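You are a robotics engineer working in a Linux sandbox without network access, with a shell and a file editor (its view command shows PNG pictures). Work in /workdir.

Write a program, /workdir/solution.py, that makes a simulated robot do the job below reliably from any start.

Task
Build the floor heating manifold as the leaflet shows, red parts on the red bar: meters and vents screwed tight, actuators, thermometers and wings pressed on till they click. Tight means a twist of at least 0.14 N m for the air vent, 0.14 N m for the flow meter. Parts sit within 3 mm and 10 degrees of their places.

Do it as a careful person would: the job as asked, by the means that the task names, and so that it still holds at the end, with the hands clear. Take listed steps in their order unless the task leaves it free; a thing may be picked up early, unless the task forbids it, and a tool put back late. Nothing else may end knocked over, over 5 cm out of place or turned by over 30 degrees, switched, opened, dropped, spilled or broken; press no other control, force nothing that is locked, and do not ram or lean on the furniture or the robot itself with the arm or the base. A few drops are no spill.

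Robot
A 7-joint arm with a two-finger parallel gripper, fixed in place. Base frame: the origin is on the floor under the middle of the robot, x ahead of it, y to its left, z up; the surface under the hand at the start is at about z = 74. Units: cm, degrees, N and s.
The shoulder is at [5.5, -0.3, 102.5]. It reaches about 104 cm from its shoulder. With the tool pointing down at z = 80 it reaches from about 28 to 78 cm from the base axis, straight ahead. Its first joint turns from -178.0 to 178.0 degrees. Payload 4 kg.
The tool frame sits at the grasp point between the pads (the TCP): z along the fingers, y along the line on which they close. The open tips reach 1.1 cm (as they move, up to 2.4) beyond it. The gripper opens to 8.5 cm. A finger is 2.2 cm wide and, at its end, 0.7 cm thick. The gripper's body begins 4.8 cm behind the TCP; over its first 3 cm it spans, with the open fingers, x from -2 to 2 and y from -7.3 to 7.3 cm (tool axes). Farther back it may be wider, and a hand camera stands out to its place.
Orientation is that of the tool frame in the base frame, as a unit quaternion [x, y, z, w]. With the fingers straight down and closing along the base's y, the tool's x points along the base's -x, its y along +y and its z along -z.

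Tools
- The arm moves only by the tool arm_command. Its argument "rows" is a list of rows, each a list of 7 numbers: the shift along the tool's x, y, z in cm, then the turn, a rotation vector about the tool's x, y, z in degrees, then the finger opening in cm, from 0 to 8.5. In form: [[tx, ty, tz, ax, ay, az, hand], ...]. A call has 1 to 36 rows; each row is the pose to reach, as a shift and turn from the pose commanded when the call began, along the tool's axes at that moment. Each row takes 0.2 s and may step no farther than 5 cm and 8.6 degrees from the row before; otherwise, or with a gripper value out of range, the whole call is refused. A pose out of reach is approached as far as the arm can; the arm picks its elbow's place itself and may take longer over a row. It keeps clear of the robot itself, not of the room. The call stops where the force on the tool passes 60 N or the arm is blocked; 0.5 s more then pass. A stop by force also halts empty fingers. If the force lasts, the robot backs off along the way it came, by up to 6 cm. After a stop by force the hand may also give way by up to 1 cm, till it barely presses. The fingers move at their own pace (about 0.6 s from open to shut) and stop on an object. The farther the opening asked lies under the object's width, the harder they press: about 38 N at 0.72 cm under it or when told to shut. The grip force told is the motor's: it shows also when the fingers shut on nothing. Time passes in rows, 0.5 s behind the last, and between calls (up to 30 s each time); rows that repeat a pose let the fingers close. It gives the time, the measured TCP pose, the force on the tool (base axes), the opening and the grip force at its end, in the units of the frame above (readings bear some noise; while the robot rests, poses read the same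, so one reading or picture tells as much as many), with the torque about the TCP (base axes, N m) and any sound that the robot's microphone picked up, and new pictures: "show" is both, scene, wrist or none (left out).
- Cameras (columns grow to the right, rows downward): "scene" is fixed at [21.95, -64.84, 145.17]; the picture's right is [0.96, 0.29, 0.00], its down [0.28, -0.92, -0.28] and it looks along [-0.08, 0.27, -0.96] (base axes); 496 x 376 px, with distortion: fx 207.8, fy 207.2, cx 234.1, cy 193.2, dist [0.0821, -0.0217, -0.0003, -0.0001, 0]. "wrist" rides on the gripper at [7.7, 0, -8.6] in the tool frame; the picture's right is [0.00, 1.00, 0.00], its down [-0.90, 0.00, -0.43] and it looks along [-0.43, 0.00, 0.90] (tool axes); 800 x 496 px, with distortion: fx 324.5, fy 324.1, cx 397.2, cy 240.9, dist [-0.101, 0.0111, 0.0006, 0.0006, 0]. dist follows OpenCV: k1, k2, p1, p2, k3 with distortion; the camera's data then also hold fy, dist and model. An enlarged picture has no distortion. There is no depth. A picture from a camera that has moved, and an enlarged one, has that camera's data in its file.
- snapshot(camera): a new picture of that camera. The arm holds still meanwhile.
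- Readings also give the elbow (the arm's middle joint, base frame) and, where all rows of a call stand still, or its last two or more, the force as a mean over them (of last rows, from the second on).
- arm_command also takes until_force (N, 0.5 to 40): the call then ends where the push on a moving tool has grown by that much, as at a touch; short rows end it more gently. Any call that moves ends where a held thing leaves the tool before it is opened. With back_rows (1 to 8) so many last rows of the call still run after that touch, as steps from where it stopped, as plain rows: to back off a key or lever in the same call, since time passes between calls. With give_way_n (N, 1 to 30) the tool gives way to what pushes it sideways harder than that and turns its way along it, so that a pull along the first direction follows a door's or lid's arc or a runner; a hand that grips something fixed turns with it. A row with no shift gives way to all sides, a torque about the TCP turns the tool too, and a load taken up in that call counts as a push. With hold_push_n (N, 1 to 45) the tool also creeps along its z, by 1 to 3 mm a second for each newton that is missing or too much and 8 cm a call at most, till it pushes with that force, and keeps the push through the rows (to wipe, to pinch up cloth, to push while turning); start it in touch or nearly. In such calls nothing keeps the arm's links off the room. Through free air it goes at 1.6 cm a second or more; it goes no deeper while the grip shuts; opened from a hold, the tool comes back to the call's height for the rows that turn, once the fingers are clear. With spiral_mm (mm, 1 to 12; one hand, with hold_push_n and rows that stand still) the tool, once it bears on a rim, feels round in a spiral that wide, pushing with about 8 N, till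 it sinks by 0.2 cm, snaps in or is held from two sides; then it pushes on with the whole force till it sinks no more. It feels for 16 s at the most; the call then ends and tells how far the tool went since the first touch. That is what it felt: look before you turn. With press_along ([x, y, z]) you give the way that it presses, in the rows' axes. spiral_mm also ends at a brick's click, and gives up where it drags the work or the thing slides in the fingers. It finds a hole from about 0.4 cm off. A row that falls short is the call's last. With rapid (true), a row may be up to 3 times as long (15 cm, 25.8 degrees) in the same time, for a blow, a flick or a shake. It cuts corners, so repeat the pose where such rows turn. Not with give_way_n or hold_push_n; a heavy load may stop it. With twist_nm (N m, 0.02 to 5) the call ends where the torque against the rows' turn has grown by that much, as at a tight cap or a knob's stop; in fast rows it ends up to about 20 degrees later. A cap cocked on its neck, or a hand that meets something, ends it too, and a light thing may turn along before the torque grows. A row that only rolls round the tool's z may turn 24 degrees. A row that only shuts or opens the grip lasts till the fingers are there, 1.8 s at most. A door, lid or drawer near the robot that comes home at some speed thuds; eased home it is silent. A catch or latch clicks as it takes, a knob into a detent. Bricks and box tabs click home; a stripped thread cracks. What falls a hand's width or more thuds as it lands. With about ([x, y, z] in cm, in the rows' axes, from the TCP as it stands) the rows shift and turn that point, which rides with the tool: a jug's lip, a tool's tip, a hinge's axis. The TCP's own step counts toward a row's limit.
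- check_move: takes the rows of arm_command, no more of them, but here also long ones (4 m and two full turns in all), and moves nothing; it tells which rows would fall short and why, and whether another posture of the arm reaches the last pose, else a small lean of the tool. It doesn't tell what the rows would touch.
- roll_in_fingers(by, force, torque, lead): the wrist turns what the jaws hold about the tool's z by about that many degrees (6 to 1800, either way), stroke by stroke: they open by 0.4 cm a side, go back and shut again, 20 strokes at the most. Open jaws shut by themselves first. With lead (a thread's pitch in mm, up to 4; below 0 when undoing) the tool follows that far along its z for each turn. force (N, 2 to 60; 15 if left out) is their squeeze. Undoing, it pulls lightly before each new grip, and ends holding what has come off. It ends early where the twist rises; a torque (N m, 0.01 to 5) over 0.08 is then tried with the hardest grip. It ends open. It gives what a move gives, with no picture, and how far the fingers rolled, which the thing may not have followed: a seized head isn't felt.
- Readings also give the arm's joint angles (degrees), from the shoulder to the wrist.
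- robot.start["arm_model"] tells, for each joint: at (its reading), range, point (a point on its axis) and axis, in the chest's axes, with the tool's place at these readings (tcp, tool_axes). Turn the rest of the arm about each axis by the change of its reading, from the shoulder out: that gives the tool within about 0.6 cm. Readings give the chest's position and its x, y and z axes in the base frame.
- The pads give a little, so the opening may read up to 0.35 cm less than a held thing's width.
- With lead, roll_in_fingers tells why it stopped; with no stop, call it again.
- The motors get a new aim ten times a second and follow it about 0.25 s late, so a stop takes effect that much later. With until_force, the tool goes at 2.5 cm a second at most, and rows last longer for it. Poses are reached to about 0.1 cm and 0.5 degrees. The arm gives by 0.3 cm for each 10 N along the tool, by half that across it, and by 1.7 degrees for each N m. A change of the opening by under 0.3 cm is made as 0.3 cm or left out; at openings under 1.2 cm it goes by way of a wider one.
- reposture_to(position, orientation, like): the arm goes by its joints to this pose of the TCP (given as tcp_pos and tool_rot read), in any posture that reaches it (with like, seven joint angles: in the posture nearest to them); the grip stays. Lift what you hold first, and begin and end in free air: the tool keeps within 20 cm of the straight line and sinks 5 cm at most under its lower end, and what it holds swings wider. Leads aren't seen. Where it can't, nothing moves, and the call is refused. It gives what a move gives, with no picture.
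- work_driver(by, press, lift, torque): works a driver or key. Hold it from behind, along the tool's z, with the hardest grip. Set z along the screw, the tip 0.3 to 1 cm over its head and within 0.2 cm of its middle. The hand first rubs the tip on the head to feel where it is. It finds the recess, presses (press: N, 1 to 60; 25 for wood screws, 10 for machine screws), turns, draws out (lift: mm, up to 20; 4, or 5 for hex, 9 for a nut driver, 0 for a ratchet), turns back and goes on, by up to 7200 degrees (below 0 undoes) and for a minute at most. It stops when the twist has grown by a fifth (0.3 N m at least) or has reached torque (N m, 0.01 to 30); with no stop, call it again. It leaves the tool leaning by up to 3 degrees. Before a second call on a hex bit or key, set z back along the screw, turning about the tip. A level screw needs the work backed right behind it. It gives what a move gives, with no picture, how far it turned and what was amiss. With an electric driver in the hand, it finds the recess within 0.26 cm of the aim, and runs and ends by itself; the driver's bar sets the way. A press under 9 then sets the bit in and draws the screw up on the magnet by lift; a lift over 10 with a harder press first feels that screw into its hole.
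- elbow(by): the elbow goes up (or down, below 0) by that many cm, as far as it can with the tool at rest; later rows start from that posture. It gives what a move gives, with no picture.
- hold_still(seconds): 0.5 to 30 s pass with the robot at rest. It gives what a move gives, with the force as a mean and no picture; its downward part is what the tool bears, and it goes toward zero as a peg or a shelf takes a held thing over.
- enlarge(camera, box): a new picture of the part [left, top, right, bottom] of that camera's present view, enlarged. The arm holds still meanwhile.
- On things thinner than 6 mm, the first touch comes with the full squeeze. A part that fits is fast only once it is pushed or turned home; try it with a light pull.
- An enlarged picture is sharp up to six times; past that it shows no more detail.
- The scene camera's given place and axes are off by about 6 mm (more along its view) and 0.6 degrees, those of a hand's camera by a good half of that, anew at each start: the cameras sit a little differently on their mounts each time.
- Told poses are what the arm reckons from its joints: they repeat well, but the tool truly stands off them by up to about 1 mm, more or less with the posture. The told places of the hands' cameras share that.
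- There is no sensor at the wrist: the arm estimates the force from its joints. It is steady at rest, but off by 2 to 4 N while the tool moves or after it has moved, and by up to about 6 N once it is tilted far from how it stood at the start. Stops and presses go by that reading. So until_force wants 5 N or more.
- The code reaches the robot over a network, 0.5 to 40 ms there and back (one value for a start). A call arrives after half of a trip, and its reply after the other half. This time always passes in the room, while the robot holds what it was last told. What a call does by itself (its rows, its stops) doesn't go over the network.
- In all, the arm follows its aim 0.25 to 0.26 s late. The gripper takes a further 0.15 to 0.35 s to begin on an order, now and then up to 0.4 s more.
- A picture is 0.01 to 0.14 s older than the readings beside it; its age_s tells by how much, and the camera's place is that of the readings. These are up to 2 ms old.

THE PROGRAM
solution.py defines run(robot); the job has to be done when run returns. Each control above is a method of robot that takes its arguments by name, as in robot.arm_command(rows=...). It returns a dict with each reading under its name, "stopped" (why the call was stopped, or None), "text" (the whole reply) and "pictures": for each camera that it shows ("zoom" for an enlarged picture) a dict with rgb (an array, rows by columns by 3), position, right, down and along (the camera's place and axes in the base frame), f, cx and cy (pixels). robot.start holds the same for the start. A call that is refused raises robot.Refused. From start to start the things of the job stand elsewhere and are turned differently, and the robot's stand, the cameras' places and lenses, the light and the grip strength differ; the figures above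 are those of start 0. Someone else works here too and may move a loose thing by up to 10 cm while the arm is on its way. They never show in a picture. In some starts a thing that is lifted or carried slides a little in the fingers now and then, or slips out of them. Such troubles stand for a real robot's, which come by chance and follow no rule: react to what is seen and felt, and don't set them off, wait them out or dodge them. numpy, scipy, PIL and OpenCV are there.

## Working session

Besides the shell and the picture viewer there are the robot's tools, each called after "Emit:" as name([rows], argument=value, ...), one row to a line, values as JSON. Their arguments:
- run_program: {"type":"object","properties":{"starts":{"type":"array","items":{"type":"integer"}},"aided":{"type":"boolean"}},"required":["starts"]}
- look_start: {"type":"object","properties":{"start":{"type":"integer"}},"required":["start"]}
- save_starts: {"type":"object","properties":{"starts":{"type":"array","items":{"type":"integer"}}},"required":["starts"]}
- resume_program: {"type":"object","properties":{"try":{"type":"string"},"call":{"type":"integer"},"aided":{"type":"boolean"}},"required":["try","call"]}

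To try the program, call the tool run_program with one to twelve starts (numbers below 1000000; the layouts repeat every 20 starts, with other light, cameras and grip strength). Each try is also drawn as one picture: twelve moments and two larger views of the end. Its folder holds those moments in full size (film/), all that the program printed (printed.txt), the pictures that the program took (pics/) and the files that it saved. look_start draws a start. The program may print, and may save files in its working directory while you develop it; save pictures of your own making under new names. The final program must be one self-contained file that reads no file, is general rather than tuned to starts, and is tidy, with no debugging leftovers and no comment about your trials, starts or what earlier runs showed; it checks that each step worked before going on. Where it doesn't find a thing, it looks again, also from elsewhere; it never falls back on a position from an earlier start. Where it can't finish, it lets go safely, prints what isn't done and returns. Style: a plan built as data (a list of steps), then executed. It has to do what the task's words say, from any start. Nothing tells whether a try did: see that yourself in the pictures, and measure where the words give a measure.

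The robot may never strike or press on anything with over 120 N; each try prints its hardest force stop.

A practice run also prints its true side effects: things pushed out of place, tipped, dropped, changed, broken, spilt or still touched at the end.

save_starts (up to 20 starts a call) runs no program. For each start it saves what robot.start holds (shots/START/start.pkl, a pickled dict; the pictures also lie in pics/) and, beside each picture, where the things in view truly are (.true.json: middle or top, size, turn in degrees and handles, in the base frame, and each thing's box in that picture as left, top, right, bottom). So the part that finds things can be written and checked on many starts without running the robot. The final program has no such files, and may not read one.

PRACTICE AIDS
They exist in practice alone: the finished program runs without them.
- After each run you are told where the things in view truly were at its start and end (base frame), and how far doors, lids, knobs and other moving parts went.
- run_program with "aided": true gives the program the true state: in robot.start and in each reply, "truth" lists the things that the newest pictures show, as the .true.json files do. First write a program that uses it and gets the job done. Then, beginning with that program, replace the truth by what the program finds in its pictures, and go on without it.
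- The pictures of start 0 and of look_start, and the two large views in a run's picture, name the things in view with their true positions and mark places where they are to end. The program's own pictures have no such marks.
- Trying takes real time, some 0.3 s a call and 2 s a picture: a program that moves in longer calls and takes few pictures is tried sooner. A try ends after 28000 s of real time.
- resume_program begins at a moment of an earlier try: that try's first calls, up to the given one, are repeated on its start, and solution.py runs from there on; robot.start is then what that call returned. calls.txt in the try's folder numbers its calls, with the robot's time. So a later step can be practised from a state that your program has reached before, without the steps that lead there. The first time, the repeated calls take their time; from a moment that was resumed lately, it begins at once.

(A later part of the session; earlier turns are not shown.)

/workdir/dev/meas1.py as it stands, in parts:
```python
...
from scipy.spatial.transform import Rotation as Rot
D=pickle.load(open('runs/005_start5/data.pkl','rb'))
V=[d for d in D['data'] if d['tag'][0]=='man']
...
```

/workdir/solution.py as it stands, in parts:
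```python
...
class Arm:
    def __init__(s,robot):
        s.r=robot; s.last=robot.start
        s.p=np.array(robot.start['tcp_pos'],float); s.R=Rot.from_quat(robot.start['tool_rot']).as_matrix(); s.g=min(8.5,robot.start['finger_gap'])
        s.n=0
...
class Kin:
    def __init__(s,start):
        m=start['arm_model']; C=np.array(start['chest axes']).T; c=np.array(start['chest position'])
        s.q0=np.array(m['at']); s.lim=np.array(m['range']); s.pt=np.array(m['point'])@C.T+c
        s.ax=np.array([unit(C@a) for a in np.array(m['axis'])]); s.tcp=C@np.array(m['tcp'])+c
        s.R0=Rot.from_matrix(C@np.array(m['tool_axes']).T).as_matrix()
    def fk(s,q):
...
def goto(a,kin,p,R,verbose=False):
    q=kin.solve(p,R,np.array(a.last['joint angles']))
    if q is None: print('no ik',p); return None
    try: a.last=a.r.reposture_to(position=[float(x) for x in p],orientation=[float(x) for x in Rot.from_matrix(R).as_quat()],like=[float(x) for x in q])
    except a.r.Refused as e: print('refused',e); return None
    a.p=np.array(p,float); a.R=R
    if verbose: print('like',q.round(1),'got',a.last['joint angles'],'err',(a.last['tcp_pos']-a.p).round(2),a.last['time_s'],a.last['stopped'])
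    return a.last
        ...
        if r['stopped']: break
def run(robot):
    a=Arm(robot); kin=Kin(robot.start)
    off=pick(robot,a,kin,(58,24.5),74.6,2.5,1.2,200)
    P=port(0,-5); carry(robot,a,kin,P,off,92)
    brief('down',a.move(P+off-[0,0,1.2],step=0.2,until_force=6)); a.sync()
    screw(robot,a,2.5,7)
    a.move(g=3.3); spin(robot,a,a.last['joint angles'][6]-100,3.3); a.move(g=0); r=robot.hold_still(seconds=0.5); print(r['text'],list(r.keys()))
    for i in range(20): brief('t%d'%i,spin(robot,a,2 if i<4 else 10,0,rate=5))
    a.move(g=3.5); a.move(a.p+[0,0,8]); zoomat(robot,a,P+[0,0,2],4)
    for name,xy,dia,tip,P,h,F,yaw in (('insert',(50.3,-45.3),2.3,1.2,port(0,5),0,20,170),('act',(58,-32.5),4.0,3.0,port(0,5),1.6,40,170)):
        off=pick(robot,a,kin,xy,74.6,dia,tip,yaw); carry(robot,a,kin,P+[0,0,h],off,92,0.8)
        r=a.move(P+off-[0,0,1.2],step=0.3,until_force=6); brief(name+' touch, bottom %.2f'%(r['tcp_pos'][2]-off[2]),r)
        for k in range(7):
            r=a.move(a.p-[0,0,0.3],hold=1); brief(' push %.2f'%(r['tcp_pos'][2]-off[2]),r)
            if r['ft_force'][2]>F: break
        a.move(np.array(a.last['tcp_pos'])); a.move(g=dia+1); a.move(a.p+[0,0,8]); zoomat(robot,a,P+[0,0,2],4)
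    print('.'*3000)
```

```bash
cd /workdir
mkdir -p dev/src; cat > dev/src/00_head.py <<'EOF'
"""Builds the floor heating manifold in the order of its leaflet.

The hand camera is calibrated on the manifold's bores. Parts are found by fitting solid models to
enlarged pictures. Each part is gripped in a way that also lets it be set upright on its place,
measured again in the fingers, put on by touch, then screwed or pressed home and looked at.
Units: cm, degrees, N.
"""
from dataclasses import dataclass, field

import cv2
import numpy as np
from scipy.optimize import least_squares
from scipy.spatial.transform import Rotation

cv2.setNumThreads(1)

EX, EY, UP = np.eye(3)


class Trouble(Exception):
    """A step did not work out; it may be tried again."""


# ---------------------------------------------------------------------------------------------
# Poses (4 x 4 matrices; all helpers also take stacks of them)
# ---------------------------------------------------------------------------------------------

def unit(v):
    v = np.asarray(v, float)
    return v / np.maximum(np.linalg.norm(v, axis=-1, keepdims=True), 1e-12)


def wrap(angle, period=360.0):
    return (angle + period / 2) % period - period / 2


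def heading(v):
    v = np.asarray(v)
    return np.degrees(np.arctan2(v[..., 1], v[..., 0]))


def level(angle):
    """The horizontal unit vector with this heading."""
    return np.array([np.cos(np.radians(angle)), np.sin(np.radians(angle)), 0.0])


def angle_between(a, b):
    return np.degrees(np.arccos(np.clip((unit(a) * unit(b)).sum(-1), -1, 1)))


def shift(v):
    v = np.asarray(v, float)
    pose = np.tile(np.eye(4), v.shape[:-1] + (1, 1))
    pose[..., :3, 3] = v
    return pose


def turn(axis, angle):
    """The rotation about a unit axis through the origin."""
    a = np.radians(np.asarray(angle, float))[..., None, None]
    k = np.zeros((4, 4))
    k[:3, :3] = np.cross(np.eye(3), axis)
    return np.eye(4) + np.sin(a) * k + (1 - np.cos(a)) * (k @ k)


def make_pose(rotation, position):
    pose = shift(position)
    pose[..., :3, :3] = rotation
    return pose


def twist(x):
    """The pose of a shift (cm) and a rotation vector (degrees)."""
    return make_pose(Rotation.from_rotvec(x[3:6], degrees=True).as_matrix(), x[:3])


def untwist(pose):
    return np.r_[pose[:3, 3], Rotation.from_matrix(pose[:3, :3]).as_rotvec(degrees=True)]


def inverse(pose):
    return np.linalg.inv(pose)


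def apply(pose, points):
    return np.asarray(points, float) @ np.swapaxes(pose[..., :3, :3], -1, -2) + (
        pose[..., None, :3, 3] if pose.ndim > 2 else pose[:3, 3])


def raised(pose, height):
    return shift(height * UP) @ pose


FLIP = turn(EY, 180)


def hand_down(facing, lean=0.0):
    """The tool pointing down, its camera on the side opposite to `facing`; it leans that way."""
    return turn(UP, facing) @ turn(EY, -lean) @ FLIP


EOF
cat > dev/src/40_kin.py <<'EOF'
# ---------------------------------------------------------------------------------------------
# Arm kinematics
# ---------------------------------------------------------------------------------------------

class Kinematics:
    """The arm's model, solved with the elbow straight up (third joint at zero)."""

    def __init__(self, start):
        model = start["arm_model"]
        chest = make_pose(np.array(start["chest axes"]).T, start["chest position"])
        self.zero = np.array(model["at"])
        self.limits = np.array(model["range"])
        self.points = apply(chest, model["point"])
        self.axes = unit(np.array(model["axis"]) @ chest[:3, :3].T)
        axes = Rotation.from_matrix(np.array(model["tool_axes"]).T).as_matrix()
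        self.tool = chest @ make_pose(axes, model["tcp"])
        tool, points, _ = self.forward(np.zeros(7))
        self.shoulder = np.r_[points[0, 0, :2], points[0, 1, 2]]
        self.upper, self.fore, self.hand = np.diff([*points[0, [1, 3, 5], 2], tool[0, 2, 3]])

    def forward(self, joints):
        """Tool poses, and the points and axes of the joints."""
        joints = np.atleast_2d(joints)
        pose = np.tile(np.eye(4), (len(joints), 1, 1))
        points, axes = np.zeros((2, len(joints), 7, 3))
        for j, (point, axis) in enumerate(zip(self.points, self.axes)):
            points[:, j] = pose[:, :3, :3] @ point + pose[:, :3, 3]
            axes[:, j] = pose[:, :3, :3] @ axis
            link = turn(axis, joints[:, j] - self.zero[j])
            link[:, :3, 3] = point - link[:, :3, :3] @ point
            pose = pose @ link
        return pose @ self.tool, points, axes

    def polish(self, poses, joints, rounds=8):
        """Joint angles near these that reach the poses, and their margins to the limits."""
        joints = np.array(np.atleast_2d(joints), float)
        free = [0, 1, 3, 4, 5, 6]
        for _ in range(rounds):
            tool, points, axes = self.forward(joints)
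            miss = np.hstack([(poses[..., :3, 3] - tool[:, :3, 3]) / 30,
                              np.cross(tool[:, :3, :3], poses[..., :3, :3], axis=-2).sum(-1) / 2])
            arms = np.cross(axes, tool[:, None, :3, 3] - points) / 30
            jac = np.concatenate([arms, axes], 2)[:, free]
            step = np.linalg.solve(jac @ jac.transpose(0, 2, 1) + 3e-4 * np.eye(6),
                                   jac @ miss[..., None])[..., 0]
            joints[:, free] += np.degrees(np.clip(step, -0.5, 0.5))
        margin = np.minimum(joints - self.limits[:, 0], self.limits[:, 1] - joints)
        margin[:, 3] = np.minimum(margin[:, 3], joints[:, 3] - 12)
        return joints, np.where(np.abs(miss).max(1) < 4e-3, margin.min(1), -99.0)

    def solve(self, poses):
        """Both wrist postures for each pose: joints (n, 2, 7) and margins (n, 2)."""
        poses = poses.reshape(-1, 4, 4)
        wrist = poses[:, :3, 3] - self.hand * poses[:, :3, 2] - self.shoulder
        out, span = np.hypot(wrist[:, 0], wrist[:, 1]), np.linalg.norm(wrist, axis=1)
        bend = np.arccos(np.clip((span ** 2 - self.upper ** 2 - self.fore ** 2)
                                 / (2 * self.upper * self.fore), -0.99, 0.99))
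        joints = np.zeros((len(poses), 7))
        joints[:, 0] = heading(wrist)
        joints[:, 1] = np.degrees(np.arctan2(out, wrist[:, 2]) - np.arctan2(
            self.fore * np.sin(bend), self.upper + self.fore * np.cos(bend)))
        joints[:, 3] = np.degrees(bend)
        _, _, axes = self.forward(joints)
        along, across = -axes[:, 4], axes[:, 5]
        ahead = np.cross(across, along)
        z = poses[:, :3, 2]
        joints[:, 4] = -np.degrees(np.arctan2((z * across).sum(1), (z * ahead).sum(1)))
        joints[:, 5] = angle_between(z, along)
        tool = self.forward(joints)[0]
        joints[:, 6] = -heading((poses[:, None, :3, 0] @ tool[:, :3, :3])[:, 0])
        flipped = joints * [1, 1, 1, 1, 1, -1, 1] + [0, 0, 0, 0, 180, 0, 180]
        both = wrap(np.stack([joints, flipped], 1)).reshape(-1, 7)
        both, margin = self.polish(np.repeat(poses, 2, 0), both)
        return both.reshape(-1, 2, 7), margin.reshape(-1, 2)


EOF
cat > dev/tk.py <<'EOF'
import pickle,time
exec(open('dev/src/00_head.py').read()); exec(open('dev/src/40_kin.py').read())
np.set_printoptions(suppress=True,precision=2,linewidth=200)
st=pickle.load(open('shots/0/start.pkl','rb')); k=Kinematics(st)
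print(k.shoulder,k.upper,k.fore,k.hand); T,P,A=k.forward(np.zeros(7)); print(P,A,T)
rng=np.random.default_rng(0); q=rng.uniform([-90,0,0,20,-160,-110,-160],[90,80,0,135,160,110,160],(2000,7))
T=k.forward(q)[0]; t=time.time(); J,m=k.solve(T); print(time.time()-t)
e=np.abs(J-q[:,None]).max(2).min(1); print((e<2).mean(),(m.max(1)>0).mean()); print(q[m.max(1)<=0][:5]); print(J[m.max(1)<=0][:3])
EOF
python3 dev/tk.py
```

```text
[  5.99   0.01 102.49] 42.075373550327285 31.43276558138271 30.950077422379763
[[[  5.99   0.01  89.65]
  [  5.99  -0.53 102.49]
  [  5.99  -1.16 123.53]
  [  5.99  -0.52 144.57]
  [  5.99   0.11 165.4 ]
  [  6.     0.13 176.  ]
  [  5.99   0.15 192.74]]] [[[ 0.  0.  1.]
  [ 0.  1.  0.]
  [ 0.  0. -1.]
  [-0.  1.  0.]
  [ 0.  0. -1.]
  [-0.  1.  0.]
  [-0.  0. -1.]]] [[[ -1.     0.     0.     5.99]
  [ -0.    -1.    -0.     0.15]
  [  0.    -0.     1.   206.95]
  [  0.     0.     0.     1.  ]]]
0.12588071823120117
0.9925 1.0
[]
[]
```

```bash
cd /workdir; cat > dev/collect1.py <<'EOF'
import pickle
LENS = make_pose(np.array([[0, 1, 0], [-.9026, 0, -.4305], [-.4305, 0, .9026]]).T, [7.7, 0, -8.6])
def measured(r): return make_pose(Rotation.from_quat(r['tool_rot']).as_matrix(), r['tcp_pos'])
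def look_poses(P, az, el, dist, rolls, row=145):
    v=np.cos(np.radians(el))*level(az)+np.sin(np.radians(el))*UP
    base=shift(np.array(P)+dist*v)@turn(UP,az)@turn(EY,90-el)@FLIP
    off=25.5+np.degrees(np.arctan((row-241)/324.))
    return base@turn(UP,np.asarray(rolls,float))@turn(EY,off)@shift(-LENS[:3,3])
def run(robot):
    kin=Kinematics(robot.start); st={'r':robot.start}; data=[]; truth={}
    def note(r):
        for t in r.get('truth',[]):
            k=[k for k in truth if k[0]==t['name'] and np.linalg.norm(np.array(k[1])-t['centre'])<1.2]
            truth[k[0] if k else (t['name'],tuple(t['centre']))]=t
    def go(poses):
        J,m=kin.solve(poses); q=np.array(st['r']['joint angles'])
        cost=np.abs(J-q).max(2)+np.where(m>8,0,1e4); i,b=np.unravel_index(cost.argmin(),cost.shape)
        if cost[i,b]>1e4: print('no ik'); return False
        T=poses.reshape(-1,4,4)[i]; t0=st['r']['time_s']
        try: st['r']=r=robot.reposture_to(position=T[:3,3].tolist(),orientation=Rotation.from_matrix(T[:3,:3]).as_quat().tolist(),like=J[i,b].tolist())
        except robot.Refused as e: print('refused',e,T[:3,3],J[i,b].round()); return False
        d=np.abs(np.array(r['joint angles'])-J[i,b]).max()
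        print('go',(J[i,b]-q).round(),'t %.1f'%(r['time_s']-t0),'dev %.1f'%d,r['stopped'] or '')
        return True
    def shot(tag,box):
        r=robot.enlarge(camera='wrist',box=box); note(r)
        data.append(dict(tag=tag,pic=r['pictures']['zoom'],tool=measured(st['r']),gap=st['r']['finger_gap']))
    note(robot.start)
    azs=[-75,-37,0,37,75]
    if robot.start['tcp_pos'][1]>0: azs=azs[::-1]
    for az in azs:
        if go(shift(np.array([6,0,113.])+42*level(az))@hand_down(az+180,-28)): shot(('pan',az),[0,0,800,496])
    M=[t for t in truth.values() if t['name']=='heating manifold'][0]; c=np.array(M['centre']); c[2]=82; a0=heading(c)
    for az,el,d,rolls in ((a0,88,33,[70,110]),(a0,88,26,[-70,-110]),(a0+90,60,30,range(0,360,20)),(a0-90,60,30,range(0,360,20))):
        if go(look_poses(c,az,el,d,list(rolls))): shot(('cal',az,el),[170,5,630,290])
    for side in (1,-1):
        P=np.array([t['centre'] for t in truth.values() if t['size'][0]<7 and side*wrap(heading(t['centre'])-a0)>0]); p=(P.min(0)+P.max(0))/2; p[2]=75; a=heading(p)
        for az,el in ((a+180,68),(a+110,66),(a-110,66)):
            if go(look_poses(p,az,el,44,list(range(0,360,20)))): shot(('survey',side,az,el),[165,0,635,290])
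    pickle.dump(dict(start={k:v for k,v in robot.start.items()},data=data,truth=list(truth.values())),open('data.pkl','wb'))
    print(len(truth),[t for t in truth.values() if t['size'][0]>7 and t['name']!='heating manifold'],file=open('big.txt','w'))
EOF
cat dev/src/00_head.py dev/src/40_kin.py dev/collect1.py > solution.py; sed -i "s/^def run(robot):/import sys\ndef run(robot):\n    sys.stdout=open('log.txt','w',buffering=1)/" solution.py
```

```text
(no output)
```

Emit:
run_program(starts=[0,1,2,4,6,7,9,12,13,14,16,18], aided=true)

```text
start 0: the program ran to its end; ended at 61 s after 30 calls; force stops 0; side effects: none; picture: runs/010_start0/film.png
truly, at the start (base frame, cm): heating manifold middle [34.0, -44.9, 78.1], turned -134.0 degrees; locking ring middle [60.2, -18.7, 75.2], turned 127.0 degrees; valve insert middle [8.2, -58.3, 76.0], turned 91.0 degrees; locking ring middle [54.4, -9.9, 75.2], turned -119.0 degrees; valve insert middle [2.9, -67.1, 76.0], turned 16.0 degrees; valve insert middle [-0.7, -62.5, 76.0], turned -123.0 degrees; locking ring middle [47.0, -24.0, 75.2], turned -135.0 degrees; air vent middle [43.8, -13.0, 76.2], turned 163.0 degrees; flow meter middle [62.4, -31.8, 75.2], turned -169.0 degrees; pipe thermometer middle [41.7, -18.8, 76.0], turned -135.0 degrees; air vent middle [24.0, -71.4, 75.6], turned 27.0 degrees; pipe thermometer middle [-8.2, -58.6, 75.5], turned -64.0 degrees; valve actuator middle [6.7, -75.3, 77.4], turned -135.0 degrees; valve wing middle [12.1, -73.6, 75.5], turned 136.0 degrees; valve actuator middle [17.0, -58.7, 76.6], turned 176.0 degrees; flow meter middle [54.9, -23.1, 75.8], turned 29.0 degrees
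truly, at the end (base frame, cm): heating manifold middle [34.0, -44.9, 78.1], turned -134.0 degrees; locking ring middle [60.2, -18.7, 75.2], turned 127.0 degrees; valve insert middle [8.2, -58.3, 76.0], turned 91.0 degrees; locking ring middle [54.4, -9.9, 75.2], turned -119.0 degrees; valve insert middle [2.9, -67.1, 76.0], turned 16.0 degrees; valve insert middle [-0.7, -62.5, 76.0], turned -123.0 degrees; locking ring middle [47.0, -24.0, 75.2], turned -135.0 degrees; air vent middle [43.8, -13.0, 76.2], turned 163.0 degrees; flow meter middle [62.4, -31.8, 75.2], turned -169.0 degrees; pipe thermometer middle [41.7, -18.8, 76.0], turned -135.0 degrees; air vent middle [24.0, -71.4, 75.6], turned 27.0 degrees; pipe thermometer middle [-8.2, -58.6, 75.5], turned -64.0 degrees; valve actuator middle [6.7, -75.3, 77.4], turned -135.0 degrees; valve wing middle [12.1, -73.6, 75.5], turned 136.0 degrees; valve actuator middle [17.0, -58.7, 76.6], turned 176.0 degrees; flow meter middle [54.9, -23.1, 75.8], turned 29.0 degrees

start 1: the program ran to its end; ended at 54 s after 30 calls; force stops 0; side effects: none; picture: runs/010_start1/film.png
truly, at the start (base frame, cm): heating manifold middle [52.8, -5.3, 78.1], turned -5.0 degrees; locking ring middle [67.2, 39.1, 74.6], turned -168.0 degrees; valve insert middle [49.4, -24.8, 76.0], turned -55.0 degrees; locking ring middle [49.6, 30.0, 75.2], turned -94.0 degrees; valve insert middle [41.9, -40.7, 76.0], turned -19.0 degrees; valve insert middle [49.0, -33.3, 76.1], turned 151.0 degrees; locking ring middle [49.1, 22.0, 75.2], turned -94.0 degrees; air vent middle [44.2, 24.3, 76.2], turned -160.0 degrees; flow meter middle [54.7, 40.5, 75.8], turned 3.0 degrees; pipe thermometer middle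 [56.3, 31.6, 76.0], turned 74.0 degrees; air vent middle [38.4, -33.5, 76.2], turned 81.0 degrees; pipe thermometer middle [39.6, -26.2, 76.0], turned 116.0 degrees; valve actuator middle [55.9, -44.3, 77.4], turned -93.0 degrees; valve wing middle [64.4, -40.3, 74.9], turned -76.0 degrees; valve actuator middle [56.8, -28.3, 77.4], turned -93.0 degrees; flow meter middle [64.0, 30.3, 75.6], turned 43.0 degrees
truly, at the end (base frame, cm): heating manifold middle [52.8, -5.3, 78.1], turned -5.0 degrees; locking ring middle [67.2, 39.1, 74.6], turned -168.0 degrees; valve insert middle [49.4, -24.8, 76.0], turned -55.0 degrees; locking ring middle [49.6, 30.0, 75.2], turned -94.0 degrees; valve insert middle [41.9, -40.7, 76.0], turned -19.0 degrees; valve insert middle [49.0, -33.3, 76.1], turned 151.0 degrees; locking ring middle [49.1, 22.0, 75.2], turned -94.0 degrees; air vent middle [44.2, 24.3, 76.2], turned -160.0 degrees; flow meter middle [54.7, 40.5, 75.8], turned 3.0 degrees; pipe thermometer middle [56.3, 31.6, 76.0], turned 74.0 degrees; air vent middle [38.4, -33.5, 76.2], turned 81.0 degrees; pipe thermometer middle [39.6, -26.2, 76.0], turned 116.0 degrees; valve actuator middle [55.9, -44.3, 77.4], turned -93.0 degrees; valve wing middle [64.4, -40.3, 74.9], turned -76.0 degrees; valve actuator middle [56.8, -28.3, 77.4], turned -93.0 degrees; flow meter middle [64.0, 30.3, 75.6], turned 43.0 degrees

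start 2: the program ran to its end; ended at 57 s after 30 calls; force stops 0; side effects: none; picture: runs/010_start2/film.png
truly, at the start (base frame, cm): heating manifold middle [38.3, -45.5, 78.1], turned 139.0 degrees; locking ring middle [57.3, -19.5, 75.2], turned -25.0 degrees; valve insert middle [-0.1, -71.8, 76.0], turned 55.0 degrees; locking ring middle [63.4, -39.8, 74.6], turned 125.0 degrees; valve insert middle [4.0, -73.1, 76.1], turned -136.0 degrees; valve insert middle [5.1, -59.2, 76.0], turned 108.0 degrees; locking ring middle [61.7, -23.1, 75.2], turned -120.0 degrees; air vent middle [69.0, -19.9, 76.2], turned -154.0 degrees; flow meter middle [58.8, -12.2, 75.7], turned 101.0 degrees; pipe thermometer middle [53.3, -27.4, 76.0], turned 42.0 degrees; air vent middle [3.2, -66.1, 76.2], turned 32.0 degrees; pipe thermometer middle [10.9, -51.4, 76.0], turned 92.0 degrees; valve actuator middle [9.2, -78.5, 77.4], turned -136.0 degrees; valve wing middle [28.2, -73.9, 74.9], turned 178.0 degrees; valve actuator middle [20.9, -66.4, 76.6], turned 20.0 degrees; flow meter middle [70.0, -32.4, 75.2], turned 120.0 degrees
truly, at the end (base frame, cm): heating manifold middle [38.3, -45.5, 78.1], turned 139.0 degrees; locking ring middle [57.3, -19.5, 75.2], turned -25.0 degrees; valve insert middle [-0.1, -71.8, 76.0], turned 55.0 degrees; locking ring middle [63.4, -39.8, 74.6], turned 125.0 degrees; valve insert middle [4.0, -73.1, 76.1], turned -136.0 degrees; valve insert middle [5.1, -59.2, 76.0], turned 108.0 degrees; locking ring middle [61.7, -23.1, 75.2], turned -120.0 degrees; air vent middle [69.0, -19.9, 76.2], turned -154.0 degrees; flow meter middle [58.8, -12.2, 75.7], turned 101.0 degrees; pipe thermometer middle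 [53.3, -27.4, 76.0], turned 42.0 degrees; air vent middle [3.2, -66.1, 76.2], turned 32.0 degrees; pipe thermometer middle [10.9, -51.4, 76.0], turned 92.0 degrees; valve actuator middle [9.2, -78.5, 77.4], turned -136.0 degrees; valve wing middle [28.2, -73.9, 74.9], turned 178.0 degrees; valve actuator middle [20.9, -66.4, 76.6], turned 20.0 degrees; flow meter middle [70.0, -32.4, 75.2], turned 120.0 degrees

start 4: the program ran to its end; ended at 59 s after 30 calls; force stops 0; side effects: none; picture: runs/010_start4/film.png
truly, at the start (base frame, cm): heating manifold middle [39.2, -41.5, 78.1], turned 167.0 degrees; locking ring middle [66.4, -20.7, 75.2], turned -159.0 degrees; valve insert middle [2.3, -60.7, 76.0], turned -55.0 degrees; locking ring middle [59.8, -26.4, 75.2], turned 129.0 degrees; valve insert middle [9.3, -65.2, 76.0], turned -71.0 degrees; valve insert middle [18.8, -65.8, 76.0], turned -86.0 degrees; locking ring middle [71.5, -31.3, 74.6], turned 149.0 degrees; air vent middle [62.5, -30.2, 76.2], turned 159.0 degrees; flow meter middle [55.4, -22.9, 75.7], turned -64.0 degrees; pipe thermometer middle [51.5, -11.9, 76.0], turned -74.0 degrees; air vent middle [8.8, -59.0, 77.5], turned -135.0 degrees; pipe thermometer middle [-5.6, -63.0, 75.5], turned -144.0 degrees; valve actuator middle [9.6, -74.6, 76.6], turned 28.0 degrees; valve wing middle [31.5, -71.7, 74.9], turned 45.0 degrees; valve actuator middle [24.1, -60.3, 76.6], turned 29.0 degrees; flow meter middle [77.7, -25.6, 75.2], turned 18.0 degrees
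truly, at the end (base frame, cm): heating manifold middle [39.2, -41.5, 78.1], turned 167.0 degrees; locking ring middle [66.4, -20.7, 75.2], turned -159.0 degrees; valve insert middle [2.3, -60.7, 76.0], turned -55.0 degrees; locking ring middle [59.8, -26.4, 75.2], turned 129.0 degrees; valve insert middle [9.3, -65.2, 76.0], turned -71.0 degrees; valve insert middle [18.8, -65.8, 76.0], turned -86.0 degrees; locking ring middle [71.5, -31.3, 74.6], turned 149.0 degrees; air vent middle [62.5, -30.2, 76.2], turned 159.0 degrees; flow meter middle [55.4, -22.9, 75.7], turned -64.0 degrees; pipe thermometer middle [51.5, -11.9, 76.0], turned -74.0 degrees; air vent middle [8.8, -59.0, 77.5], turned -135.0 degrees; pipe thermometer middle [-5.6, -63.0, 75.5], turned -144.0 degrees; valve actuator middle [9.6, -74.6, 76.6], turned 28.0 degrees; valve wing middle [31.5, -71.7, 74.9], turned 45.0 degrees; valve actuator middle [24.1, -60.3, 76.6], turned 29.0 degrees; flow meter middle [77.7, -25.6, 75.2], turned 18.0 degrees

start 6: the program ran to its end; ended at 51 s after 29 calls; force stops 0; side effects: none; picture: runs/010_start6/film.png
truly, at the start (base frame, cm): heating manifold middle [34.9, 38.5, 78.1], turned -47.0 degrees; locking ring middle [14.7, 51.9, 75.2], turned 120.0 degrees; valve insert middle [50.8, 24.0, 76.0], turned 115.0 degrees; locking ring middle [0.9, 56.6, 75.2], turned -68.0 degrees; valve insert middle [64.2, 30.9, 75.4], turned 125.0 degrees; valve insert middle [54.6, 18.5, 76.0], turned 115.0 degrees; locking ring middle [10.3, 57.7, 75.2], turned 56.0 degrees; air vent middle [7.7, 50.1, 76.2], turned 163.0 degrees; flow meter middle [10.0, 73.2, 75.7], turned -25.0 degrees; pipe thermometer middle [-4.2, 61.7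, 76.0], turned -29.0 degrees; air vent middle [72.0, 23.5, 75.6], turned -83.0 degrees; pipe thermometer middle [47.5, 16.9, 76.0], turned 6.0 degrees; valve actuator middle [68.2, 13.8, 77.4], turned -45.0 degrees; valve wing middle [60.4, 4.5, 75.5], turned 157.0 degrees; valve actuator middle [56.9, 25.1, 77.4], turned -45.0 degrees; flow meter middle [22.9, 73.6, 75.2], turned 24.0 degrees
truly, at the end (base frame, cm): heating manifold middle [34.9, 38.5, 78.1], turned -47.0 degrees; locking ring middle [14.7, 51.9, 75.2], turned 120.0 degrees; valve insert middle [50.8, 24.0, 76.0], turned 115.0 degrees; locking ring middle [0.9, 56.6, 75.2], turned -68.0 degrees; valve insert middle [64.2, 30.9, 75.4], turned 125.0 degrees; valve insert middle [54.6, 18.5, 76.0], turned 115.0 degrees; locking ring middle [10.3, 57.7, 75.2], turned 56.0 degrees; air vent middle [7.7, 50.1, 76.2], turned 163.0 degrees; flow meter middle [10.0, 73.2, 75.7], turned -25.0 degrees; pipe thermometer middle [-4.2, 61.7, 76.0], turned -29.0 degrees; air vent middle [72.0, 23.5, 75.6], turned -83.0 degrees; pipe thermometer middle [47.5, 16.9, 76.0], turned 6.0 degrees; valve actuator middle [68.2, 13.8, 77.4], turned -45.0 degrees; valve wing middle [60.4, 4.5, 75.5], turned 157.0 degrees; valve actuator middle [56.9, 25.1, 77.4], turned -45.0 degrees; flow meter middle [22.9, 73.6, 75.2], turned 24.0 degrees

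start 7: the program ran to its end; ended at 60 s after 30 calls; force stops 0; side effects: none; picture: runs/010_start7/film.png
truly, at the start (base frame, cm): heating manifold middle [37.3, -38.1, 78.1], turned 145.0 degrees; locking ring middle [62.3, -5.6, 75.2], turned 5.0 degrees; valve insert middle [27.3, -56.4, 75.6], turned -31.0 degrees; locking ring middle [73.1, -20.4, 74.6], turned -45.0 degrees; valve insert middle [26.7, -66.5, 75.4], turned 100.0 degrees; valve insert middle [6.4, -62.3, 76.0], turned 72.0 degrees; locking ring middle [49.9, -19.7, 75.2], turned -137.0 degrees; air vent middle [50.6, -8.7, 77.5], turned -137.0 degrees; flow meter middle [65.5, -27.5, 75.2], turned 139.0 degrees; pipe thermometer middle [52.3, -14.3, 76.0], turned 34.0 degrees; air vent middle [3.9, -55.4, 77.5], turned -131.0 degrees; pipe thermometer middle [9.9, -45.3, 76.0], turned -48.0 degrees; valve actuator middle [8.3, -69.9, 76.6], turned 107.0 degrees; valve wing middle [-1.4, -61.4, 75.7], turned -131.0 degrees; valve actuator middle [18.8, -59.1, 76.6], turned 34.0 degrees; flow meter middle [68.8, -15.5, 75.7], turned 173.0 degrees
truly, at the end (base frame, cm): heating manifold middle [37.3, -38.1, 78.1], turned 145.0 degrees; locking ring middle [62.3, -5.6, 75.2], turned 5.0 degrees; valve insert middle [27.3, -56.4, 75.6], turned -31.0 degrees; locking ring middle [73.1, -20.4, 74.6], turned -45.0 degrees; valve insert middle [26.7, -66.5, 75.4], turned 100.0 degrees; valve insert middle [6.4, -62.3, 76.0], turned 72.0 degrees; locking ring middle [49.9, -19.7, 75.2], turned -137.0 degrees; air vent middle [50.6, -8.7, 77.5], turned -137.0 degrees; flow meter middle [65.5, -27.5, 75.2], turned 139.0 degrees; pipe thermometer middle [52.3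, -14.3, 76.0], turned 34.0 degrees; air vent middle [3.9, -55.4, 77.5], turned -131.0 degrees; pipe thermometer middle [9.9, -45.3, 76.0], turned -48.0 degrees; valve actuator middle [8.3, -69.9, 76.6], turned 107.0 degrees; valve wing middle [-1.4, -61.4, 75.7], turned -131.0 degrees; valve actuator middle [18.8, -59.1, 76.6], turned 34.0 degrees; flow meter middle [68.8, -15.5, 75.7], turned 173.0 degrees

start 9: the program ran to its end; ended at 53 s after 30 calls; force stops 0; side effects: none; picture: runs/010_start9/film.png
truly, at the start (base frame, cm): heating manifold middle [54.6, -13.5, 78.1], turned -91.0 degrees; locking ring middle [59.1, 14.3, 75.2], turned -170.0 degrees; valve insert middle [44.6, -56.1, 76.0], turned -179.0 degrees; locking ring middle [60.3, 26.0, 75.2], turned 62.0 degrees; valve insert middle [59.7, -42.2, 76.0], turned -173.0 degrees; valve insert middle [71.9, -39.4, 75.4], turned -102.0 degrees; locking ring middle [71.7, 12.8, 74.6], turned 123.0 degrees; air vent middle [52.7, 22.2, 76.2], turned -95.0 degrees; flow meter middle [52.9, 15.5, 75.8], turned -113.0 degrees; pipe thermometer middle [43.2, 13.7, 76.0], turned 24.0 degrees; air vent middle [55.2, -48.8, 76.2], turned 80.0 degrees; pipe thermometer middle [49.3, -34.7, 76.0], turned 53.0 degrees; valve actuator middle [64.8, -54.9, 76.6], turned 74.0 degrees; valve wing middle [45.1, -43.2, 75.5], turned 33.0 degrees; valve actuator middle [63.0, -37.5, 77.4], turned -90.0 degrees; flow meter middle [65.6, 20.8, 75.9], turned -158.0 degrees
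truly, at the end (base frame, cm): heating manifold middle [54.6, -13.5, 78.1], turned -91.0 degrees; valve insert middle [44.6, -56.1, 76.0], turned -179.0 degrees; valve insert middle [59.7, -42.2, 76.0], turned -173.0 degrees; valve insert middle [71.9, -39.4, 75.4], turned -102.0 degrees; locking ring middle [71.7, 12.8, 74.6], turned 123.0 degrees; air vent middle [52.7, 22.2, 76.2], turned -95.0 degrees; flow meter middle [52.9, 15.5, 75.8], turned -113.0 degrees; pipe thermometer middle [43.2, 13.7, 76.0], turned 24.0 degrees; air vent middle [55.2, -48.8, 76.2], turned 80.0 degrees; pipe thermometer middle [49.3, -34.7, 76.0], turned 53.0 degrees; valve actuator middle [64.8, -54.9, 76.6], turned 74.0 degrees; valve wing middle [45.1, -43.2, 75.5], turned 33.0 degrees; valve actuator middle [63.0, -37.5, 77.4], turned -90.0 degrees; valve wing middle [45.2, 29.7, 75.5], turned -59.0 degrees; valve actuator middle [64.4, -47.7, 76.6], turned 63.0 degrees; return parts board middle [55.5, -45.5, 74.8], turned -90.0 degrees

start 12: the program ran to its end; ended at 55 s after 30 calls; force stops 0; side effects: none; picture: runs/010_start12/film.png
truly, at the start (base frame, cm): heating manifold middle [58.0, 0.1, 78.1], turned 171.0 degrees; locking ring middle [53.2, 40.7, 75.2], turned 12.0 degrees; valve insert middle [47.9, -30.1, 76.0], turned 36.0 degrees; locking ring middle [63.5, 24.8, 75.2], turned -164.0 degrees; valve insert middle [61.6, -38.2, 76.0], turned 82.0 degrees; valve insert middle [54.4, -39.3, 76.0], turned -144.0 degrees; locking ring middle [71.9, 27.4, 74.6], turned 6.0 degrees; air vent middle [53.7, 21.9, 76.2], turned -21.0 degrees; flow meter middle [60.4, 37.7, 75.7], turned -75.0 degrees; pipe thermometer middle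 [71.2, 33.0, 75.4], turned -179.0 degrees; air vent middle [44.9, -36.9, 76.2], turned -177.0 degrees; pipe thermometer middle [47.7, -23.7, 76.0], turned -29.0 degrees; valve actuator middle [63.0, -43.5, 77.4], turned -90.0 degrees; valve wing middle [69.1, -41.4, 75.1], turned -68.0 degrees; valve actuator middle [65.0, -26.1, 76.6], turned -48.0 degrees; flow meter middle [70.9, 39.5, 75.1], turned 156.0 degrees
truly, at the end (base frame, cm): heating manifold middle [58.0, 0.1, 78.1], turned 171.0 degrees; locking ring middle [53.2, 40.7, 75.2], turned 12.0 degrees; valve insert middle [47.9, -30.1, 76.0], turned 36.0 degrees; locking ring middle [63.5, 24.8, 75.2], turned -164.0 degrees; valve insert middle [61.6, -38.2, 76.0], turned 82.0 degrees; valve insert middle [54.4, -39.3, 76.0], turned -144.0 degrees; locking ring middle [71.9, 27.4, 74.6], turned 6.0 degrees; air vent middle [53.7, 21.9, 76.2], turned -21.0 degrees; flow meter middle [60.4, 37.7, 75.7], turned -75.0 degrees; pipe thermometer middle [71.2, 33.0, 75.4], turned -179.0 degrees; air vent middle [44.9, -36.9, 76.2], turned -177.0 degrees; pipe thermometer middle [47.7, -23.7, 76.0], turned -29.0 degrees; valve actuator middle [63.0, -43.5, 77.4], turned -90.0 degrees; valve wing middle [69.1, -41.4, 75.1], turned -68.0 degrees; valve actuator middle [65.0, -26.1, 76.6], turned -48.0 degrees; flow meter middle [70.9, 39.5, 75.1], turned 156.0 degrees

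start 13: the program ran to its end; ended at 55 s after 30 calls; force stops 0; side effects: none; picture: runs/010_start13/film.png
truly, at the start (base frame, cm): heating manifold middle [51.2, -0.8, 78.1], turned 174.0 degrees; locking ring middle [67.1, 36.1, 74.6], turned 78.0 degrees; valve insert middle [53.3, -18.8, 76.0], turned -66.0 degrees; locking ring middle [56.5, 37.6, 75.2], turned -18.0 degrees; valve insert middle [54.4, -35.8, 76.0], turned 60.0 degrees; valve insert middle [53.2, -28.0, 76.0], turned 6.0 degrees; locking ring middle [48.8, 26.5, 75.2], turned -89.0 degrees; air vent middle [39.7, 38.5, 76.2], turned 1.0 degrees; flow meter middle [50.9, 34.3, 75.7], turned 10.0 degrees; pipe thermometer middle [41.3, 26.3, 76.0], turned -89.0 degrees; air vent middle [66.7, -26.6, 75.6], turned 13.0 degrees; pipe thermometer middle [35.7, -40.7, 75.5], turned -162.0 degrees; valve actuator middle [59.8, -39.8, 76.6], turned 74.0 degrees; valve wing middle [64.6, -31.9, 75.0], turned -168.0 degrees; valve actuator middle [58.9, -22.2, 76.6], turned -124.0 degrees; flow meter middle [68.0, 45.1, 75.2], turned -15.0 degrees
truly, at the end (base frame, cm): heating manifold middle [51.2, -0.8, 78.1], turned 174.0 degrees; valve insert middle [53.3, -18.8, 76.0], turned -66.0 degrees; locking ring middle [56.5, 37.6, 75.2], turned -18.0 degrees; valve insert middle [54.4, -35.8, 76.0], turned 60.0 degrees; valve insert middle [53.2, -28.0, 76.0], turned 6.0 degrees; locking ring middle [48.8, 26.5, 75.2], turned -89.0 degrees; air vent middle [39.7, 38.5, 76.2], turned 1.0 degrees; flow meter middle [50.9, 34.3, 75.7], turned 10.0 degrees; pipe thermometer middle [41.3, 26.3, 76.0], turned -89.0 degrees; air vent middle [66.7, -26.6, 75.6],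 turned 13.0 degrees; pipe thermometer middle [35.7, -40.7, 75.5], turned -162.0 degrees; valve actuator middle [59.8, -39.8, 76.6], turned 74.0 degrees; valve wing middle [64.6, -31.9, 75.0], turned -168.0 degrees; valve actuator middle [58.9, -22.2, 76.6], turned -124.0 degrees; flow meter middle [68.0, 45.1, 75.2], turned -15.0 degrees; valve wing middle [48.4, 45.0, 75.5], turned -36.0 degrees

start 14: the program ran to its end; ended at 51 s after 29 calls; force stops 0; side effects: none; picture: runs/010_start14/film.png
truly, at the start (base frame, cm): heating manifold middle [40.9, 36.7, 78.1], turned -49.0 degrees; locking ring middle [25.4, 59.2, 75.2], turned -139.0 degrees; valve insert middle [40.4, 13.8, 75.1], turned 48.0 degrees; locking ring middle [12.0, 58.2, 75.2], turned -74.0 degrees; valve insert middle [56.7, 12.7, 76.0], turned 140.0 degrees; valve insert middle [60.9, 14.1, 76.0], turned -124.0 degrees; locking ring middle [23.4, 71.5, 74.6], turned -164.0 degrees; air vent middle [12.3, 50.5, 76.2], turned -23.0 degrees; flow meter middle [10.8, 69.3, 75.9], turned -3.0 degrees; pipe thermometer middle [15.2, 45.6, 76.0], turned -45.0 degrees; air vent middle [67.2, 28.0, 75.6], turned -3.0 degrees; pipe thermometer middle [53.9, 19.5, 76.0], turned -154.0 degrees; valve actuator middle [74.4, 10.8, 76.6], turned -174.0 degrees; valve wing middle [71.1, 23.8, 74.9], turned 42.0 degrees; valve actuator middle [60.5, 21.6, 77.4], turned -45.0 degrees; flow meter middle [16.6, 75.4, 75.6], turned 10.0 degrees
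truly, at the end (base frame, cm): heating manifold middle [40.9, 36.7, 78.1], turned -49.0 degrees; locking ring middle [25.4, 59.2, 75.2], turned -139.0 degrees; valve insert middle [40.4, 13.8, 75.1], turned 48.0 degrees; locking ring middle [12.0, 58.2, 75.2], turned -74.0 degrees; valve insert middle [56.7, 12.7, 76.0], turned 140.0 degrees; valve insert middle [60.9, 14.1, 76.0], turned -124.0 degrees; locking ring middle [23.4, 71.5, 74.6], turned -164.0 degrees; air vent middle [12.3, 50.5, 76.2], turned -23.0 degrees; flow meter middle [10.8, 69.3, 75.9], turned -3.0 degrees; pipe thermometer middle [15.2, 45.6, 76.0], turned -45.0 degrees; air vent middle [67.2, 28.0, 75.6], turned -3.0 degrees; pipe thermometer middle [53.9, 19.5, 76.0], turned -154.0 degrees; valve actuator middle [74.4, 10.8, 76.6], turned -174.0 degrees; valve wing middle [71.1, 23.8, 74.9], turned 42.0 degrees; valve actuator middle [60.5, 21.6, 77.4], turned -45.0 degrees; flow meter middle [16.6, 75.4, 75.6], turned 10.0 degrees

start 16: the program ran to its end; ended at 55 s after 30 calls; force stops 0; side effects: none; picture: runs/010_start16/film.png
truly, at the start (base frame, cm): heating manifold middle [31.4, -50.0, 78.1], turned -134.0 degrees; locking ring middle [56.6, -17.1, 75.2], turned 43.0 degrees; valve insert middle [7.6, -63.0, 76.1], turned -35.0 degrees; locking ring middle [54.5, -24.0, 75.2], turned 154.0 degrees; valve insert middle [11.2, -69.0, 76.0], turned -133.0 degrees; valve insert middle [15.1, -78.6, 76.0], turned -41.0 degrees; locking ring middle [59.9, -42.9, 74.6], turned -63.0 degrees; air vent middle [68.3, -34.2, 75.6], turned -54.0 degrees; flow meter middle [64.6, -21.2, 75.8], turned 28.0 degrees; pipe thermometer middle [41.2,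 -22.9, 76.0], turned -168.0 degrees; air vent middle [10.4, -76.1, 76.2], turned 170.0 degrees; pipe thermometer middle [3.5, -59.7, 76.0], turned 110.0 degrees; valve actuator middle [9.1, -83.4, 76.6], turned 55.0 degrees; valve wing middle [-3.9, -71.8, 75.7], turned -135.0 degrees; valve actuator middle [16.7, -66.0, 76.6], turned 106.0 degrees; flow meter middle [60.4, -28.8, 75.7], turned 162.0 degrees
truly, at the end (base frame, cm): heating manifold middle [31.4, -50.0, 78.1], turned -134.0 degrees; locking ring middle [56.6, -17.1, 75.2], turned 43.0 degrees; valve insert middle [7.6, -63.0, 76.1], turned -35.0 degrees; locking ring middle [54.5, -24.0, 75.2], turned 154.0 degrees; valve insert middle [11.2, -69.0, 76.0], turned -133.0 degrees; valve insert middle [15.1, -78.6, 76.0], turned -41.0 degrees; locking ring middle [59.9, -42.9, 74.6], turned -63.0 degrees; air vent middle [68.3, -34.2, 75.6], turned -54.0 degrees; flow meter middle [64.6, -21.2, 75.8], turned 28.0 degrees; pipe thermometer middle [41.2, -22.9, 76.0], turned -168.0 degrees; air vent middle [10.4, -76.1, 76.2], turned 170.0 degrees; pipe thermometer middle [3.5, -59.7, 76.0], turned 110.0 degrees; valve actuator middle [9.1, -83.4, 76.6], turned 55.0 degrees; valve wing middle [-3.9, -71.8, 75.7], turned -135.0 degrees; valve actuator middle [16.7, -66.0, 76.6], turned 106.0 degrees; flow meter middle [60.4, -28.8, 75.7], turned 162.0 degrees

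start 18: the program ran to its end; ended at 58 s after 30 calls; force stops 0; side effects: none; picture: runs/010_start18/film.png
truly, at the start (base frame, cm): heating manifold middle [39.7, -35.5, 78.1], turned 44.0 degrees; locking ring middle [71.9, -8.1, 75.2], turned -77.0 degrees; valve insert middle [27.3, -53.5, 76.0], turned -72.0 degrees; locking ring middle [85.0, -18.9, 74.6], turned 11.0 degrees; valve insert middle [21.3, -56.7, 76.1], turned 76.0 degrees; valve insert middle [31.2, -70.1, 75.4], turned -54.0 degrees; locking ring middle [61.7, -22.6, 75.2], turned 81.0 degrees; air vent middle [64.2, -4.1, 76.2], turned -30.0 degrees; flow meter middle [57.5, -13.1, 75.8], turned -115.0 degrees; pipe thermometer middle [52.7, -15.2, 76.0], turned -135.0 degrees; air vent middle [12.8, -52.2, 76.2], turned -130.0 degrees; pipe thermometer middle [18.0, -49.9, 76.0], turned -135.0 degrees; valve actuator middle [17.3, -71.8, 77.4], turned -135.0 degrees; valve wing middle [5.8, -59.0, 75.5], turned -178.0 degrees; valve actuator middle [30.0, -61.5, 76.6], turned 143.0 degrees; flow meter middle [70.6, -34.0, 75.2], turned -43.0 degrees
truly, at the end (base frame, cm): heating manifold middle [39.7, -35.5, 78.1], turned 44.0 degrees; locking ring middle [71.9, -8.1, 75.2], turned -77.0 degrees; valve insert middle [27.3, -53.5, 76.0], turned -72.0 degrees; locking ring middle [85.0, -18.9, 74.6], turned 11.0 degrees; valve insert middle [21.3, -56.7, 76.1], turned 76.0 degrees; valve insert middle [31.2, -70.1, 75.4], turned -54.0 degrees; locking ring middle [61.7, -22.6, 75.2], turned 81.0 degrees; air vent middle [64.2, -4.1, 76.2], turned -30.0 degrees; flow meter middle [57.5, -13.1, 75.8], turned -115.0 degrees; pipe thermometer middle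 [52.7, -15.2, 76.0], turned -135.0 degrees; air vent middle [12.8, -52.2, 76.2], turned -130.0 degrees; pipe thermometer middle [18.0, -49.9, 76.0], turned -135.0 degrees; valve actuator middle [17.3, -71.8, 77.4], turned -135.0 degrees; valve wing middle [5.8, -59.0, 75.5], turned -178.0 degrees; valve actuator middle [30.0, -61.5, 76.6], turned 143.0 degrees; flow meter middle [70.6, -34.0, 75.2], turned -43.0 degrees
```

```bash
cd /workdir; ls -ld --time-style=full-iso runs/010*/solution.py runs/010*/data.pkl| awk '{print substr($7,1,8),$9}' | paste - - ; cat runs/010_start0/log.txt; grep -h -E 'refused|no ik|stop' runs/010*/log.txt | cut -c1-250; cat runs/010_start{0,1}/big.txt
```

```text
18:15:47 runs/010_start0/data.pkl	18:15:02 runs/010_start0/solution.py
18:15:31 runs/010_start1/data.pkl	18:14:49 runs/010_start1/solution.py
18:15:59 runs/010_start12/data.pkl	18:15:18 runs/010_start12/solution.py
18:15:32 runs/010_start13/data.pkl	18:14:49 runs/010_start13/solution.py
18:15:55 runs/010_start14/data.pkl	18:15:17 runs/010_start14/solution.py
18:15:32 runs/010_start16/data.pkl	18:14:49 runs/010_start16/solution.py
18:15:32 runs/010_start18/data.pkl	18:14:47 runs/010_start18/solution.py
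18:15:59 runs/010_start2/data.pkl	18:15:17 runs/010_start2/solution.py
18:15:46 runs/010_start4/data.pkl	18:15:02 runs/010_start4/solution.py
18:15:53 runs/010_start6/data.pkl	18:15:15 runs/010_start6/solution.py
18:15:43 runs/010_start7/data.pkl	18:15:00 runs/010_start7/solution.py
18:15:43 runs/010_start9/data.pkl	18:15:02 runs/010_start9/solution.py
go [-14. -20.  -0.  13.  -0. -21. 119.] t 6.7 dev 3.4 
go [35.  0. -3. -0. -0. -0.  0.] t 2.4 dev 1.7 
go [38.  0.  2. -0. -0.  0.  0.] t 2.4 dev 3.5 
go [40.  0.  3. -0.  1.  0. -1.] t 2.5 dev 0.6 
go [38. -0.  1.  0. -0. -0.  0.] t 2.3 dev 4.1 
go [-138.   49.    4.  -61.   -6.   47.  123.] t 9.5 dev 1.0 
go [  21.  -14.   -1.   37.   17.  -30. -203.] t 10.9 dev 2.8 
go [23.  2. -3.  8. 27.  5.  6.] t 2.1 dev 1.3 
go [-52.  11.  -1. -36. -53.  21. -19.] t 3.5 dev 2.8 
go [ 58. -39.  -3.  47.  29. -33. -63.] t 3.9 dev 2.0 
go [ 32.  28.   2. -24.  21.  25.  20.] t 2.1 dev 1.4 
go [-59.  -9.   1.  -1. -45.  -4.  45.] t 3.4 dev 0.6 
go [-34.  -5.  -1.  13.  28. -27. -25.] t 2.9 dev 3.6 
go [ 19.  20.  -4. -22.  22.  24.  30.] t 3.0 dev 0.4 
go [-47.   7.  -0. -29. -48.  16.   8.] t 3.3 dev 0.2 
refused it found no way there; nothing moved [  3.54015182  53.47320608 105.89408347] [108.  28.   0.  74.  28.  77. -28.]
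refused it found no way there; nothing moved [ -4.08089728  52.85133287 105.89408347] [116.  28.   0.  73.  28.  77. -28.]
16 []
16 []
```

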